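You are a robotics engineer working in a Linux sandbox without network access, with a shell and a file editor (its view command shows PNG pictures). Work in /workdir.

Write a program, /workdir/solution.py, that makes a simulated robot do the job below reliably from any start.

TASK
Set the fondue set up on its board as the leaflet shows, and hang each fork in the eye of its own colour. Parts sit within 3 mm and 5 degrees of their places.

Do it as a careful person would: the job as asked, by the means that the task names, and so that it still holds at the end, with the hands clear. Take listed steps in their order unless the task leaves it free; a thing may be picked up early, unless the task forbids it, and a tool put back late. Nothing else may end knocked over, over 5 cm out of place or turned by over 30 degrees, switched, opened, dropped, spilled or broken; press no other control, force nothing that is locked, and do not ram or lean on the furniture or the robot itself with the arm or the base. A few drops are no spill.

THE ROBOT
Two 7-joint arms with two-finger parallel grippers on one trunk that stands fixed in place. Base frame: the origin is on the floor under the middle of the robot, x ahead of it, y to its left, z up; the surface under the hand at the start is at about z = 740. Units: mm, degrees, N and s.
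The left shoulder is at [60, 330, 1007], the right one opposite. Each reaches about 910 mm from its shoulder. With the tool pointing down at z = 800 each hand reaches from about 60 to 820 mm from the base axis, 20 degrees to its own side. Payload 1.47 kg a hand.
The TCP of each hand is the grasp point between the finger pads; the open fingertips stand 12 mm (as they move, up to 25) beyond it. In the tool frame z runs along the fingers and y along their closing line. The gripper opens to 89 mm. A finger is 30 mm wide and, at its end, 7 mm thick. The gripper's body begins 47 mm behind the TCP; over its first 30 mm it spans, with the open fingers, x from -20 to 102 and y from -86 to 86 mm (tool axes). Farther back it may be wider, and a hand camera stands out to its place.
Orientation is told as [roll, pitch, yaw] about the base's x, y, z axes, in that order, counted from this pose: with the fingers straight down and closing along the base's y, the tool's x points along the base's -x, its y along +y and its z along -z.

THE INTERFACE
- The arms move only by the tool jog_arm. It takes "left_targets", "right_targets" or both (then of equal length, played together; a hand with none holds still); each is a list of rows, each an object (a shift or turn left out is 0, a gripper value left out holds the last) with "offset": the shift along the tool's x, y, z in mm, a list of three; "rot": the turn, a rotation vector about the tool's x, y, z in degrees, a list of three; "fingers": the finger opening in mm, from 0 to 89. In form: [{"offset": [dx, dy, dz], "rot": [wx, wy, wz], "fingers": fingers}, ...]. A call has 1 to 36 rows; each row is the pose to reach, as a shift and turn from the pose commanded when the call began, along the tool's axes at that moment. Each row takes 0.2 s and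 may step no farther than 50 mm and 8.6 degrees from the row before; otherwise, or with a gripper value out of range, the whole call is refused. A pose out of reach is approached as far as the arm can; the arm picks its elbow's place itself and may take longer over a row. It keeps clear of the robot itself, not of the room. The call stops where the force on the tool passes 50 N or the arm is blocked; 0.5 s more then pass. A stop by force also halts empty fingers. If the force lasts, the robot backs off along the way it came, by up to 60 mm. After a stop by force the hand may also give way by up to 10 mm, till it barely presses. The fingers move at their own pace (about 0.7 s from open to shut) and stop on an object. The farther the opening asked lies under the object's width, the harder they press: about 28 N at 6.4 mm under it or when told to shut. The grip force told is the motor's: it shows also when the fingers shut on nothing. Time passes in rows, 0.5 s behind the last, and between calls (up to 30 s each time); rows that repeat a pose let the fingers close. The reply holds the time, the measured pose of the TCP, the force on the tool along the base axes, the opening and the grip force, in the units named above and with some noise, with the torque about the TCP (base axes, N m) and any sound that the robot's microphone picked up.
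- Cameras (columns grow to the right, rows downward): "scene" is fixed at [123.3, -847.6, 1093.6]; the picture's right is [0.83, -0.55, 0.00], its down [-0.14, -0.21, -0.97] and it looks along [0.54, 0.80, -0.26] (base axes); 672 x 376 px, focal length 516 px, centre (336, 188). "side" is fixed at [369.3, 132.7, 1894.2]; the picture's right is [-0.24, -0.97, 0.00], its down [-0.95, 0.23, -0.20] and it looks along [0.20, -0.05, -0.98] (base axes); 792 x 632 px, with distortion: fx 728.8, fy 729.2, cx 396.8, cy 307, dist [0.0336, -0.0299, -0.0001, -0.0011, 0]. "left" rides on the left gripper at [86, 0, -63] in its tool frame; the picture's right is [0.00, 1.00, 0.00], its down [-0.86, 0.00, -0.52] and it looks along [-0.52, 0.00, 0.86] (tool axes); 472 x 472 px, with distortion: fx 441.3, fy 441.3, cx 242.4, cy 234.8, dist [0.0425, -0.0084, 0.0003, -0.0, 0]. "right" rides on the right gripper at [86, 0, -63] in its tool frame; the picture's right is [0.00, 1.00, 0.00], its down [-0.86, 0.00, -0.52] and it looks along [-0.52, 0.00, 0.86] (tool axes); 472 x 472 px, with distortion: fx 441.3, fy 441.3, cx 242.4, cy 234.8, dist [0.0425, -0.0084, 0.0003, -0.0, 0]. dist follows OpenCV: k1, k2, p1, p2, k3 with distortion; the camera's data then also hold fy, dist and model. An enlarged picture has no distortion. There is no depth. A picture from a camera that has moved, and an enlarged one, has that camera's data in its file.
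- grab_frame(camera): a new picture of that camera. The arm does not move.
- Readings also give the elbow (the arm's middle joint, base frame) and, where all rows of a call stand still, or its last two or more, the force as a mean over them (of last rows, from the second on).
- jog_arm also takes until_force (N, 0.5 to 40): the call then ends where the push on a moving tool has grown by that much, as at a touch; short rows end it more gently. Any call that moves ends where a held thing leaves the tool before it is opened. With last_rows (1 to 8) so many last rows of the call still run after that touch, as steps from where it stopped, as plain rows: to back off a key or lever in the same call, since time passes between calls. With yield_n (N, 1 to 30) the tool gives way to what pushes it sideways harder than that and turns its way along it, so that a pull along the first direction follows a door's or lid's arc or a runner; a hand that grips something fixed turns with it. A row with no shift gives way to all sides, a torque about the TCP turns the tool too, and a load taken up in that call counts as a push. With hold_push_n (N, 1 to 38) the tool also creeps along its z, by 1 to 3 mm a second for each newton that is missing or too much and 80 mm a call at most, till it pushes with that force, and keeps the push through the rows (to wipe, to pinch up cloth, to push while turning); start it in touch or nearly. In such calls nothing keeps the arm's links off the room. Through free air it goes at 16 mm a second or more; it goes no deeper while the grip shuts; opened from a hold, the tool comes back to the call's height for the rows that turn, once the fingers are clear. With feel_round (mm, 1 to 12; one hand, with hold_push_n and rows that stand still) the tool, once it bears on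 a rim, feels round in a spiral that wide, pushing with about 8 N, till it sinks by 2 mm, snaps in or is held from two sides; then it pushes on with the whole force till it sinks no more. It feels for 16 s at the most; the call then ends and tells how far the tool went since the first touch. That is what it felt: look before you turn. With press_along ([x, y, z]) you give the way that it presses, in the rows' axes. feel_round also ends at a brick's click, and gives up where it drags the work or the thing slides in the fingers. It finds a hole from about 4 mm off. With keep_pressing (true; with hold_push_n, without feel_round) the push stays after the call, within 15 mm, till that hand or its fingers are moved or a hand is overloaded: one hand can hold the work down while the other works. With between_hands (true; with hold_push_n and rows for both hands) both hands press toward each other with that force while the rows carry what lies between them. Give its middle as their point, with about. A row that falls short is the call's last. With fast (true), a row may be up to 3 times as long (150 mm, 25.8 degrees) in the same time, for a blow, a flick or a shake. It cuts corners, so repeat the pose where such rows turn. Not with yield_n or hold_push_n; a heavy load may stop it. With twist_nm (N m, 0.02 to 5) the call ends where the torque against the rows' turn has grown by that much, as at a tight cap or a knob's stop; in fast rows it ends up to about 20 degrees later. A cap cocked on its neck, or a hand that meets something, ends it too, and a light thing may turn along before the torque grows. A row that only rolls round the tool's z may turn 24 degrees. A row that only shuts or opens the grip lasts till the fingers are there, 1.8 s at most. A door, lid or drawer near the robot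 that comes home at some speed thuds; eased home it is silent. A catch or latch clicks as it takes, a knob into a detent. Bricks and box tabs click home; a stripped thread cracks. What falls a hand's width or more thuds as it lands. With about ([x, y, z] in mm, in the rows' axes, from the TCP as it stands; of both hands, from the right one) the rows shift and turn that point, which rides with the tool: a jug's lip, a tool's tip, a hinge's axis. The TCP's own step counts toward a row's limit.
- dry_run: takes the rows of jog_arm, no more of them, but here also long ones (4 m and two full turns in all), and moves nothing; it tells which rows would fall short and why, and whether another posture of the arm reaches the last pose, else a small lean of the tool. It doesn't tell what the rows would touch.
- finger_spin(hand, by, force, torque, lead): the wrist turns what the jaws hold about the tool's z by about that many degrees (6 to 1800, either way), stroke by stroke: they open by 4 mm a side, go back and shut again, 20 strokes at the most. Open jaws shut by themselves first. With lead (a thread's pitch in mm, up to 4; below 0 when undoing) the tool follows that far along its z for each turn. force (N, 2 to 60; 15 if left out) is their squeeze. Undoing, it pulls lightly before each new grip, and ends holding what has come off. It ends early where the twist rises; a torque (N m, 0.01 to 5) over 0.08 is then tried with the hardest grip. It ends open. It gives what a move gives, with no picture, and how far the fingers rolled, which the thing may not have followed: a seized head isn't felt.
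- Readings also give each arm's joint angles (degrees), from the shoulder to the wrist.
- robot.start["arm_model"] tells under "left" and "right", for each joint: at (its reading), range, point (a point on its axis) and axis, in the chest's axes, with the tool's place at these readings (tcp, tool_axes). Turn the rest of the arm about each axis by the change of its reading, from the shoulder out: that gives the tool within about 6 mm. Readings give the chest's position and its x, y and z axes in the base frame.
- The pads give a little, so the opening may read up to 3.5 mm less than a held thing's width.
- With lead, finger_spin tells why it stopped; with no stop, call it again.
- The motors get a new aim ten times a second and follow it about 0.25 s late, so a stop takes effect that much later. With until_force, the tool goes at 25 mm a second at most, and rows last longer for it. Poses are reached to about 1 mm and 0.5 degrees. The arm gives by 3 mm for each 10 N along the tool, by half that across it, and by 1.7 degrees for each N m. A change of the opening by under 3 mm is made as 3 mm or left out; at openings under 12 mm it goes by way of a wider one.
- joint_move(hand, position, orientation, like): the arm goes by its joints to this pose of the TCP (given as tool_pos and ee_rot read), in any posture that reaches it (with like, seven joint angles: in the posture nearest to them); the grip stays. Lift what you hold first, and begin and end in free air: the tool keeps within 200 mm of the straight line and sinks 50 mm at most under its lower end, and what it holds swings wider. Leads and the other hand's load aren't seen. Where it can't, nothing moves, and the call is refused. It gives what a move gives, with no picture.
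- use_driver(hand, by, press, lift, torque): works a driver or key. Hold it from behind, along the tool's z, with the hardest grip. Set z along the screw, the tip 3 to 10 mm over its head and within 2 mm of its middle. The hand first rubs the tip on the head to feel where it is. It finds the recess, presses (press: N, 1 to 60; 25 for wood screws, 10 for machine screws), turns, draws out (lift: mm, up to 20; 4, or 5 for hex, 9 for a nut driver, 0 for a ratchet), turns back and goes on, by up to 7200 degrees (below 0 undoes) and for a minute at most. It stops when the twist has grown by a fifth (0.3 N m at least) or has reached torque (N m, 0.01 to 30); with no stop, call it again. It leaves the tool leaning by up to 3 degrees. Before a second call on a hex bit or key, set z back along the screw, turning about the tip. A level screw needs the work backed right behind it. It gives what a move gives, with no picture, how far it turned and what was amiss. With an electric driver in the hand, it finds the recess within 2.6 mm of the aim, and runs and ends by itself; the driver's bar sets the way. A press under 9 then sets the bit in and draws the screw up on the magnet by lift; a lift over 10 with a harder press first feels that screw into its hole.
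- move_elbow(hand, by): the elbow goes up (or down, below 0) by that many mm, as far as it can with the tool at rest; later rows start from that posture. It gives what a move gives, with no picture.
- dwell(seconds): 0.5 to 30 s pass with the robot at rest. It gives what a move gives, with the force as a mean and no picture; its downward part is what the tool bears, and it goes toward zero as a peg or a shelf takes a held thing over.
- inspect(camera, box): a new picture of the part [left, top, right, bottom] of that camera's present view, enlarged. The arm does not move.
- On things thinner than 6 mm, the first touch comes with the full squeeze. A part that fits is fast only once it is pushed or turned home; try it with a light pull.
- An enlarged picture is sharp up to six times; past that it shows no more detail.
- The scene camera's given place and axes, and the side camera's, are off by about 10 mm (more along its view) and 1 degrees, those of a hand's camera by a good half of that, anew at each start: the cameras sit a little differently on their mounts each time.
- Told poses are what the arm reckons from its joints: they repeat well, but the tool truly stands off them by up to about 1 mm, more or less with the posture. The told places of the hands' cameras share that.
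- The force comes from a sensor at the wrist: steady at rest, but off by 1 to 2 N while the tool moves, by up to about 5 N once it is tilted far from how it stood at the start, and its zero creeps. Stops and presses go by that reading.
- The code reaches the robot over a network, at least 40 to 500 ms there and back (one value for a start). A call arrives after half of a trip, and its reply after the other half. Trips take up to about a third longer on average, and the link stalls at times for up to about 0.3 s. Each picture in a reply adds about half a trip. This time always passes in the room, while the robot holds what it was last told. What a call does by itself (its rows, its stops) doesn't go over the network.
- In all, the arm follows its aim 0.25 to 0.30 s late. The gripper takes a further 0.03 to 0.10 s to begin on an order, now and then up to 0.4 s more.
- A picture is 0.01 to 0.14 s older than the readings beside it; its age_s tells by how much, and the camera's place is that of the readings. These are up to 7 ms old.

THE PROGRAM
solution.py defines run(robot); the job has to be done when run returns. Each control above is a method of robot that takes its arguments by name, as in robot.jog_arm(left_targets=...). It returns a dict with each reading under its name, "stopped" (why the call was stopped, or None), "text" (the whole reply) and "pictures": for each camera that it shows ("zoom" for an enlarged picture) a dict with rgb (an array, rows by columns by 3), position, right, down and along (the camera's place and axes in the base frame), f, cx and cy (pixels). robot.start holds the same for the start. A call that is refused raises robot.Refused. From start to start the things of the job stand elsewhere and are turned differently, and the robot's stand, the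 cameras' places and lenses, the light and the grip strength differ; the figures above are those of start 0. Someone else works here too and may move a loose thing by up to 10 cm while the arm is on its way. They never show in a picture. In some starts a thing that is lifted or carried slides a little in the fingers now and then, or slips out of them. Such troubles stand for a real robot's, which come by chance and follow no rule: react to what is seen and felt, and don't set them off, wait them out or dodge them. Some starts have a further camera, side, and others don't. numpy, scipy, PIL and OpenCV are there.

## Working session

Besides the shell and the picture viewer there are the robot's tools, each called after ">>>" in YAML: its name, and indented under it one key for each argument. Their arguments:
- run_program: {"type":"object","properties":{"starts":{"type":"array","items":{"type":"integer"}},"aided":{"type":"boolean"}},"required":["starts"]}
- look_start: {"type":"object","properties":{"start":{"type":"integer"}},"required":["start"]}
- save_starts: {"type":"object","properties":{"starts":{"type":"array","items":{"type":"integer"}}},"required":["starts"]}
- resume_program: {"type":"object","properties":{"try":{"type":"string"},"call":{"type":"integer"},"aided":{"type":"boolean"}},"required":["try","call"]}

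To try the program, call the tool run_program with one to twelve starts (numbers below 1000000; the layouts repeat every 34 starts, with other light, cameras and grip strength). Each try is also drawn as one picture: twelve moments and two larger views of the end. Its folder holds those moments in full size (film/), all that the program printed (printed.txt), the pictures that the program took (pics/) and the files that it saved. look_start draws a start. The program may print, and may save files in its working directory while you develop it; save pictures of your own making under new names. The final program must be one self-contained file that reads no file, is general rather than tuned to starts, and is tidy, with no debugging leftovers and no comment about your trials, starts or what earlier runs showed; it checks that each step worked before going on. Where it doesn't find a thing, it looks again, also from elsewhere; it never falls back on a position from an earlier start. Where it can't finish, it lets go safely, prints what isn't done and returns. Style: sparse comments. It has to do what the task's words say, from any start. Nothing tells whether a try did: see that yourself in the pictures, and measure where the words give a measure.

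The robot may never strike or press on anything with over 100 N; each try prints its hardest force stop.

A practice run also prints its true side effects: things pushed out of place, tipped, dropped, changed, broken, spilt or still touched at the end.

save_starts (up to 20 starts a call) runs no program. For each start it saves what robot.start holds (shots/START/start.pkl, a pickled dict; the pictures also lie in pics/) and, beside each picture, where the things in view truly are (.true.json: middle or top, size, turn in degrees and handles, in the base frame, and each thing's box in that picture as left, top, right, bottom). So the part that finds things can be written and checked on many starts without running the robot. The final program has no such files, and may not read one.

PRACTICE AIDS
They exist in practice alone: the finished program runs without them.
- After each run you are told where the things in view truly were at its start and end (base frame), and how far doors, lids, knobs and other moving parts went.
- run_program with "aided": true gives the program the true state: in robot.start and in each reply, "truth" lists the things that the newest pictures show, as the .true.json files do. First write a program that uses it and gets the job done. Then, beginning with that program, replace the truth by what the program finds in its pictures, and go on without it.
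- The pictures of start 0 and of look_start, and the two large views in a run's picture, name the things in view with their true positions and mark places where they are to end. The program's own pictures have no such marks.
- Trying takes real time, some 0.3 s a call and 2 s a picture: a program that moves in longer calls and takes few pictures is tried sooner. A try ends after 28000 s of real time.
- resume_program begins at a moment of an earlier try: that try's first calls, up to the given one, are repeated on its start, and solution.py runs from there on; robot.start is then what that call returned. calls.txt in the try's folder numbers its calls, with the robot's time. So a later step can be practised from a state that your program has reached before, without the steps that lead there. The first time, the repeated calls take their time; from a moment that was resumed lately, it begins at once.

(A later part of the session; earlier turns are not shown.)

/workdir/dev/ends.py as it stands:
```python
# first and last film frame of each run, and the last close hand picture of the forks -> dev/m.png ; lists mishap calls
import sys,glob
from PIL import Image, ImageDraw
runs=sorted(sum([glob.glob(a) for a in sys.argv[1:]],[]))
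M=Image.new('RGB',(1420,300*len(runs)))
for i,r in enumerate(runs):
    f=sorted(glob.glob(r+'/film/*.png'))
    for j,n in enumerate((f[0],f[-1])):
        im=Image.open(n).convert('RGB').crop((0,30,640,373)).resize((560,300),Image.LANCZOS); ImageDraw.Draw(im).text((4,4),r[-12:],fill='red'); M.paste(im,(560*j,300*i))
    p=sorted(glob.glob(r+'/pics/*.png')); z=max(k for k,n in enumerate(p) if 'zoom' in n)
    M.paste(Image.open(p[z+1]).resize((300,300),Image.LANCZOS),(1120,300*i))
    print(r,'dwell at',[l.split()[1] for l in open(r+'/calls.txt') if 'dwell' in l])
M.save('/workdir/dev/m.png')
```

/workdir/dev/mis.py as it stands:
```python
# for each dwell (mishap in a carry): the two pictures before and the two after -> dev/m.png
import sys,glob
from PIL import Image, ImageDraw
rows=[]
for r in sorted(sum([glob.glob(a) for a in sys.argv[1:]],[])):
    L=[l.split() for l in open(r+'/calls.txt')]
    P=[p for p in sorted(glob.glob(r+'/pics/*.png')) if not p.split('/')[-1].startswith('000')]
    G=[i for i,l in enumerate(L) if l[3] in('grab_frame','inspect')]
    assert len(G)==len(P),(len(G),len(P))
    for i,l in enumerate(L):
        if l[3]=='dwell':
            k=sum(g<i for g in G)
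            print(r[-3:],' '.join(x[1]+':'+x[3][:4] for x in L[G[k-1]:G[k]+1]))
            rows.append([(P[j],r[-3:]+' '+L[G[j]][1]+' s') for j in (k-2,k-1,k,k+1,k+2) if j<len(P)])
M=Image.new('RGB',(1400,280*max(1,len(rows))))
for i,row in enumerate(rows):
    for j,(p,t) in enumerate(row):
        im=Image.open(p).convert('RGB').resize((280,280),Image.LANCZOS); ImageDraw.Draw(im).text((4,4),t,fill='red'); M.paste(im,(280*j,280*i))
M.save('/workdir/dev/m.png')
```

>>> run_program:
  starts: [523,524,525,526,527,528]

```text
start 523: the program ran to its end; ended at 1047 s after 532 calls; force stops 0; side effects: none; picture: runs/043_start523/film.png
truly, at the start (base frame, mm): fondue board middle [660.0, -50.0, 812.0], turned -90.0 degrees; stove leg middle [757.0, -279.0, 785.0], turned -100.0 degrees; stove leg middle [750.0, -318.0, 785.0], turned -100.0 degrees; stove leg middle [742.0, -357.0, 785.0], turned -100.0 degrees; burner bowl middle [464.0, 79.0, 753.0], turned -122.0 degrees; fuel tin middle [528.0, -197.0, 756.0], turned 92.0 degrees; burner cover middle [435.0, -153.0, 747.0], turned 155.0 degrees; burner snuffer middle [605.0, -509.0, 752.0], turned -169.0 degrees; stove ring middle [529.0, 233.0, 756.0], turned -90.0 degrees; fondue pot middle [833.0, 451.0, 775.0], turned 155.0 degrees; splash guard middle [711.0, 204.0, 753.0], turned -91.0 degrees; red fondue fork middle [578.0, -366.0, 761.0], turned -85.0 degrees; yellow fondue fork middle [569.0, -265.0, 761.0], turned -85.0 degrees; green fondue fork middle [583.0, -434.0, 761.0], turned -85.0 degrees; blue fondue fork middle [575.0, -332.0, 761.0], turned -85.0 degrees; white fondue fork middle [572.0, -299.0, 761.0], turned -85.0 degrees
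truly, at the end (base frame, mm): fondue board middle [660.0, -50.0, 812.0], turned -90.0 degrees; stove leg middle [629.0, -42.0, 800.0], turned -108.0 degrees; stove leg middle [629.0, 66.0, 800.0], turned -97.0 degrees; stove leg middle [722.0, 12.0, 800.0], turned -130.0 degrees; burner bowl middle [660.0, 12.0, 773.0], turned -118.0 degrees; fuel tin middle [661.0, 12.0, 780.0], turned 83.0 degrees; burner cover middle [660.0, 12.0, 793.0], turned 149.0 degrees; burner snuffer middle [661.0, 12.0, 806.0], turned -121.0 degrees; stove ring middle [670.0, 12.0, 834.0], turned -90.0 degrees; fondue pot middle [629.0, 12.0, 864.0], turned -89.0 degrees; splash guard middle [660.0, 12.0, 901.0], turned -107.0 degrees; red fondue fork middle [658.0, -188.0, 862.0], turned 104.0 degrees; yellow fondue fork middle [691.0, -168.0, 862.0], turned 89.0 degrees; green fondue fork middle [691.0, -133.0, 862.0], turned 92.0 degrees; blue fondue fork middle [660.0, -115.0, 862.0], turned 110.0 degrees; white fondue fork middle [629.0, -133.0, 862.0], turned 94.0 degrees
The fondue set is up.

start 524: the program ran to its end; ended at 970 s after 447 calls; force stops 0; side effects: none; picture: runs/043_start524/film.png
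truly, at the start (base frame, mm): fondue board middle [635.0, 48.0, 812.0], turned -92.0 degrees; stove leg middle [702.0, -168.0, 785.0], turned -94.0 degrees; stove leg middle [700.0, -208.0, 785.0], turned -94.0 degrees; stove leg middle [697.0, -248.0, 785.0], turned -94.0 degrees; burner bowl middle [448.0, 98.0, 753.0], turned 0.0 degrees; fuel tin middle [452.0, -85.0, 756.0], turned 172.0 degrees; burner cover middle [435.0, -5.0, 747.0], turned 106.0 degrees; burner snuffer middle [830.0, -361.0, 752.0], turned -180.0 degrees; stove ring middle [446.0, 313.0, 756.0], turned -84.0 degrees; fondue pot middle [754.0, 519.0, 775.0], turned 75.0 degrees; splash guard middle [649.0, 297.0, 753.0], turned -92.0 degrees; red fondue fork middle [511.0, -264.0, 761.0], turned -66.0 degrees; yellow fondue fork middle [470.0, -171.0, 761.0], turned -66.0 degrees; green fondue fork middle [539.0, -326.0, 761.0], turned -66.0 degrees; blue fondue fork middle [497.0, -233.0, 761.0], turned -66.0 degrees; white fondue fork middle [484.0, -202.0, 761.0], turned -66.0 degrees
truly, at the end (base frame, mm): fondue board middle [635.0, 48.0, 812.0], turned -92.0 degrees; stove leg middle [604.0, 58.0, 800.0], turned -148.0 degrees; stove leg middle [699.0, 108.0, 800.0], turned -130.0 degrees; stove leg middle [607.0, 165.0, 800.0], turned -59.0 degrees; burner bowl middle [637.0, 110.0, 773.0], turned 10.0 degrees; fuel tin middle [638.0, 109.0, 780.0], turned 168.0 degrees; burner cover middle [637.0, 110.0, 793.0], turned 67.0 degrees; burner snuffer middle [637.0, 110.0, 806.0], turned -80.0 degrees; stove ring middle [647.0, 110.0, 834.0], turned -92.0 degrees; fondue pot middle [607.0, 111.0, 864.0], turned -91.0 degrees; splash guard middle [637.0, 110.0, 901.0], turned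 -49.0 degrees; red fondue fork middle [631.0, -88.0, 862.0], turned 99.0 degrees; yellow fondue fork middle [663.0, -72.0, 862.0], turned 87.0 degrees; green fondue fork middle [664.0, -34.0, 862.0], turned 101.0 degrees; blue fondue fork middle [633.0, -17.0, 862.0], turned 44.0 degrees; white fondue fork middle [602.0, -33.0, 862.0], turned 56.0 degrees
The fondue set is up.

start 525: the program ran to its end; ended at 998 s after 504 calls; force stops 0; side effects: none; picture: runs/043_start525/film.png
truly, at the start (base frame, mm): fondue board middle [715.0, -54.0, 812.0], turned -91.0 degrees; stove leg middle [762.0, -259.0, 785.0], turned -96.0 degrees; stove leg middle [757.0, -299.0, 785.0], turned -96.0 degrees; stove leg middle [753.0, -339.0, 785.0], turned -96.0 degrees; burner bowl middle [469.0, 19.0, 753.0], turned -21.0 degrees; fuel tin middle [571.0, -64.0, 756.0], turned -8.0 degrees; burner cover middle [543.0, -142.0, 747.0], turned 72.0 degrees; burner snuffer middle [671.0, -503.0, 752.0], turned 179.0 degrees; stove ring middle [518.0, 151.0, 756.0], turned -85.0 degrees; fondue pot middle [661.0, 451.0, 775.0], turned -56.0 degrees; splash guard middle [727.0, 231.0, 753.0], turned -73.0 degrees; red fondue fork middle [566.0, -366.0, 761.0], turned -72.0 degrees; yellow fondue fork middle [535.0, -268.0, 761.0], turned -72.0 degrees; green fondue fork middle [586.0, -430.0, 761.0], turned -72.0 degrees; blue fondue fork middle [555.0, -333.0, 761.0], turned -72.0 degrees; white fondue fork middle [545.0, -301.0, 761.0], turned -72.0 degrees
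truly, at the end (base frame, mm): fondue board middle [715.0, -54.0, 812.0], turned -91.0 degrees; stove leg middle [686.0, 63.0, 800.0], turned -130.0 degrees; stove leg middle [684.0, -44.0, 800.0], turned -107.0 degrees; stove leg middle [778.0, 7.0, 800.0], turned -70.0 degrees; burner bowl middle [716.0, 7.0, 773.0], turned -17.0 degrees; fuel tin middle [717.0, 8.0, 780.0], turned 4.0 degrees; burner cover middle [717.0, 8.0, 793.0], turned 30.0 degrees; burner snuffer middle [716.0, 8.0, 806.0], turned -138.0 degrees; stove ring middle [726.0, 8.0, 834.0], turned -91.0 degrees; fondue pot middle [684.0, 9.0, 865.0], turned -91.0 degrees; splash guard middle [717.0, 8.0, 902.0], turned -91.0 degrees; red fondue fork middle [714.0, -189.0, 862.0], turned 87.0 degrees; yellow fondue fork middle [745.0, -172.0, 862.0], turned 88.0 degrees; green fondue fork middle [745.0, -137.0, 862.0], turned 91.0 degrees; blue fondue fork middle [715.0, -118.0, 862.0], turned 93.0 degrees; white fondue fork middle [684.0, -135.0, 862.0], turned 92.0 degrees
The fondue set is up.

start 526: the program ran to its end; ended at 1019 s after 576 calls; force stops 0; side effects: none; picture: runs/043_start526/film.png
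truly, at the start (base frame, mm): fondue board middle [642.0, -5.0, 812.0], turned -91.0 degrees; stove leg middle [681.0, -218.0, 785.0], turned -87.0 degrees; stove leg middle [683.0, -258.0, 785.0], turned -87.0 degrees; stove leg middle [686.0, -298.0, 785.0], turned -87.0 degrees; burner bowl middle [471.0, -138.0, 753.0], turned -21.0 degrees; fuel tin middle [358.0, -11.0, 756.0], turned -151.0 degrees; burner cover middle [442.0, 22.0, 747.0], turned 84.0 degrees; burner snuffer middle [662.0, -388.0, 752.0], turned 35.0 degrees; stove ring middle [467.0, 201.0, 756.0], turned -88.0 degrees; fondue pot middle [617.0, 474.0, 775.0], turned 66.0 degrees; splash guard middle [654.0, 239.0, 753.0], turned -91.0 degrees; red fondue fork middle [505.0, -338.0, 761.0], turned -95.0 degrees; yellow fondue fork middle [514.0, -237.0, 761.0], turned -95.0 degrees; green fondue fork middle [499.0, -406.0, 761.0], turned -95.0 degrees; blue fondue fork middle [508.0, -305.0, 761.0], turned -95.0 degrees; white fondue fork middle [511.0, -271.0, 761.0], turned -95.0 degrees
truly, at the end (base frame, mm): fondue board middle [616.0, 2.0, 812.0], turned -92.0 degrees; stove leg middle [585.0, 12.0, 800.0], turned -95.0 degrees; stove leg middle [588.0, 119.0, 800.0], turned -54.0 degrees; stove leg middle [680.0, 62.0, 800.0], turned -58.0 degrees; burner bowl middle [618.0, 64.0, 773.0], turned -28.0 degrees; fuel tin middle [618.0, 64.0, 780.0], turned -127.0 degrees; burner cover middle [618.0, 64.0, 793.0], turned 92.0 degrees; burner snuffer middle [617.0, 65.0, 806.0], turned 135.0 degrees; stove ring middle [628.0, 64.0, 834.0], turned -92.0 degrees; fondue pot middle [586.0, 64.0, 864.0], turned -91.0 degrees; splash guard middle [618.0, 64.0, 901.0], turned -156.0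 degrees; red fondue fork middle [611.0, -133.0, 862.0], turned 95.0 degrees; yellow fondue fork middle [644.0, -116.0, 862.0], turned 125.0 degrees; green fondue fork middle [644.0, -80.0, 862.0], turned 128.0 degrees; blue fondue fork middle [614.0, -61.0, 862.0], turned 115.0 degrees; white fondue fork middle [584.0, -78.0, 862.0], turned 131.0 degrees
The fondue set is up.

start 527: the program ran to its end; ended at 857 s after 459 calls; force stops 0; side effects: none; picture: runs/043_start527/film.png
truly, at the start (base frame, mm): fondue board middle [579.0, 37.0, 812.0], turned -90.0 degrees; stove leg middle [671.0, -190.0, 785.0], turned -96.0 degrees; stove leg middle [667.0, -230.0, 785.0], turned -96.0 degrees; stove leg middle [663.0, -270.0, 785.0], turned -96.0 degrees; burner bowl middle [338.0, 103.0, 753.0], turned -71.0 degrees; fuel tin middle [447.0, 136.0, 756.0], turned -169.0 degrees; burner cover middle [434.0, 42.0, 747.0], turned 112.0 degrees; burner snuffer middle [505.0, -437.0, 752.0], turned -87.0 degrees; stove ring middle [405.0, 274.0, 756.0], turned -89.0 degrees; fondue pot middle [671.0, 535.0, 775.0], turned 97.0 degrees; splash guard middle [592.0, 291.0, 753.0], turned -89.0 degrees; red fondue fork middle [443.0, -279.0, 761.0], turned -83.0 degrees; yellow fondue fork middle [430.0, -178.0, 761.0], turned -83.0 degrees; green fondue fork middle [451.0, -346.0, 761.0], turned -83.0 degrees; blue fondue fork middle [438.0, -245.0, 761.0], turned -83.0 degrees; white fondue fork middle [434.0, -211.0, 761.0], turned -83.0 degrees
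truly, at the end (base frame, mm): fondue board middle [579.0, 37.0, 812.0], turned -90.0 degrees; stove leg middle [547.0, 153.0, 800.0], turned -64.0 degrees; stove leg middle [640.0, 100.0, 800.0], turned -69.0 degrees; stove leg middle [548.0, 46.0, 800.0], turned -94.0 degrees; burner bowl middle [579.0, 99.0, 773.0], turned -56.0 degrees; fuel tin middle [579.0, 99.0, 780.0], turned -165.0 degrees; burner cover middle [579.0, 99.0, 793.0], turned 126.0 degrees; burner snuffer middle [578.0, 100.0, 806.0], turned -34.0 degrees; stove ring middle [589.0, 99.0, 834.0], turned -90.0 degrees; fondue pot middle [547.0, 99.0, 864.0], turned -89.0 degrees; splash guard middle [579.0, 99.0, 901.0], turned -108.0 degrees; red fondue fork middle [580.0, -97.0, 862.0], turned 99.0 degrees; yellow fondue fork middle [612.0, -80.0, 862.0], turned 99.0 degrees; green fondue fork middle [612.0, -44.0, 862.0], turned 132.0 degrees; blue fondue fork middle [580.0, -26.0, 862.0], turned 105.0 degrees; white fondue fork middle [548.0, -44.0, 862.0], turned 105.0 degrees
The fondue set is up.

start 528: the program ran to its end; ended at 854 s after 480 calls; force stops 0; side effects: none; picture: runs/043_start528/film.png
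truly, at the start (base frame, mm): fondue board middle [663.0, -6.0, 812.0], turned -91.0 degrees; stove leg middle [709.0, -263.0, 785.0], turned -75.0 degrees; stove leg middle [719.0, -302.0, 785.0], turned -75.0 degrees; stove leg middle [729.0, -341.0, 785.0], turned -75.0 degrees; burner bowl middle [500.0, -18.0, 753.0], turned 176.0 degrees; fuel tin middle [414.0, -16.0, 756.0], turned -35.0 degrees; burner cover middle [489.0, -140.0, 747.0], turned -34.0 degrees; burner snuffer middle [812.0, -405.0, 752.0], turned -7.0 degrees; stove ring middle [472.0, 245.0, 756.0], turned -94.0 degrees; fondue pot middle [673.0, 507.0, 775.0], turned -159.0 degrees; splash guard middle [681.0, 283.0, 753.0], turned -100.0 degrees; red fondue fork middle [513.0, -357.0, 761.0], turned -88.0 degrees; yellow fondue fork middle [509.0, -255.0, 761.0], turned -88.0 degrees; green fondue fork middle [515.0, -425.0, 761.0], turned -88.0 degrees; blue fondue fork middle [511.0, -323.0, 761.0], turned -88.0 degrees; white fondue fork middle [510.0, -289.0, 761.0], turned -88.0 degrees
truly, at the end (base frame, mm): fondue board middle [663.0, -6.0, 812.0], turned -91.0 degrees; stove leg middle [632.0, 110.0, 800.0], turned -43.0 degrees; stove leg middle [631.0, 2.0, 800.0], turned -78.0 degrees; stove leg middle [725.0, 55.0, 800.0], turned -74.0 degrees; burner bowl middle [664.0, 55.0, 773.0], turned -170.0 degrees; fuel tin middle [664.0, 55.0, 780.0], turned -14.0 degrees; burner cover middle [665.0, 56.0, 793.0], turned -40.0 degrees; burner snuffer middle [665.0, 56.0, 806.0], turned 31.0 degrees; stove ring middle [673.0, 55.0, 834.0], turned -90.0 degrees; fondue pot middle [632.0, 55.0, 864.0], turned -89.0 degrees; splash guard middle [663.0, 55.0, 901.0], turned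 -120.0 degrees; red fondue fork middle [661.0, -142.0, 862.0], turned 122.0 degrees; yellow fondue fork middle [692.0, -124.0, 862.0], turned 93.0 degrees; green fondue fork middle [694.0, -90.0, 862.0], turned 96.0 degrees; blue fondue fork middle [663.0, -70.0, 862.0], turned 98.0 degrees; white fondue fork middle [631.0, -89.0, 862.0], turned 128.0 degrees
The fondue set is up.
```

```bash
cd /workdir && python dev/ends.py 'runs/043*' && cp dev/m.png dev/m_ends.png && python dev/mis.py 'runs/043*'; cp dev/m.png dev/m_mis.png
```

```text
runs/043_start523 dwell at []
runs/043_start524 dwell at ['412.0']
runs/043_start525 dwell at ['158.4', '265.6', '812.2']
runs/043_start526 dwell at ['137.4', '375.4', '530.2', '753.8']
runs/043_start527 dwell at []
runs/043_start528 dwell at []
524 397.3:grab 399.2:jog_ 402.9:jog_ 404.5:jog_ 410.1:jog_ 412.0:dwel 413.4:jog_ 416.0:jog_ 418.7:join 421.3:jog_ 423.1:jog_ 423.5:grab
525 144.8:grab 146.4:jog_ 149.8:jog_ 151.8:jog_ 156.6:jog_ 158.4:dwel 159.6:jog_ 162.6:jog_ 165.8:join 167.5:jog_ 169.1:jog_ 169.4:grab
525 254.6:grab 256.3:jog_ 259.7:jog_ 261.7:jog_ 263.9:jog_ 265.6:dwel 266.9:jog_ 270.1:jog_ 271.9:join 273.5:jog_ 275.1:jog_ 275.4:grab
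525 801.7:grab 803.5:jog_ 806.9:jog_ 808.3:jog_ 810.4:jog_ 812.2:dwel 813.5:jog_ 815.9:jog_ 819.1:join 820.8:jog_ 822.4:jog_ 822.7:grab
526 135.4:grab 137.4:dwel 142.1:jog_ 143.4:jog_ 148.0:jog_ 149.1:jog_ 151.3:jog_ 153.6:jog_ 155.2:join 156.2:jog_ 157.7:jog_ 157.8:grab
526 366.4:grab 367.9:jog_ 371.2:jog_ 372.2:jog_ 373.8:jog_ 375.4:dwel 376.5:jog_ 379.2:jog_ 381.0:join 382.5:jog_ 384.0:jog_ 384.1:grab
526 517.3:grab 518.9:jog_ 522.1:jog_ 524.2:jog_ 528.6:jog_ 530.2:dwel 532.1:jog_ 534.2:jog_ 535.7:join 537.2:jog_ 538.6:jog_ 538.8:grab
526 744.3:grab 746.6:jog_ 749.8:jog_ 750.9:jog_ 752.2:jog_ 753.8:dwel 754.9:jog_ 757.8:jog_ 760.2:join 761.7:jog_ 763.2:jog_ 763.3:grab
```

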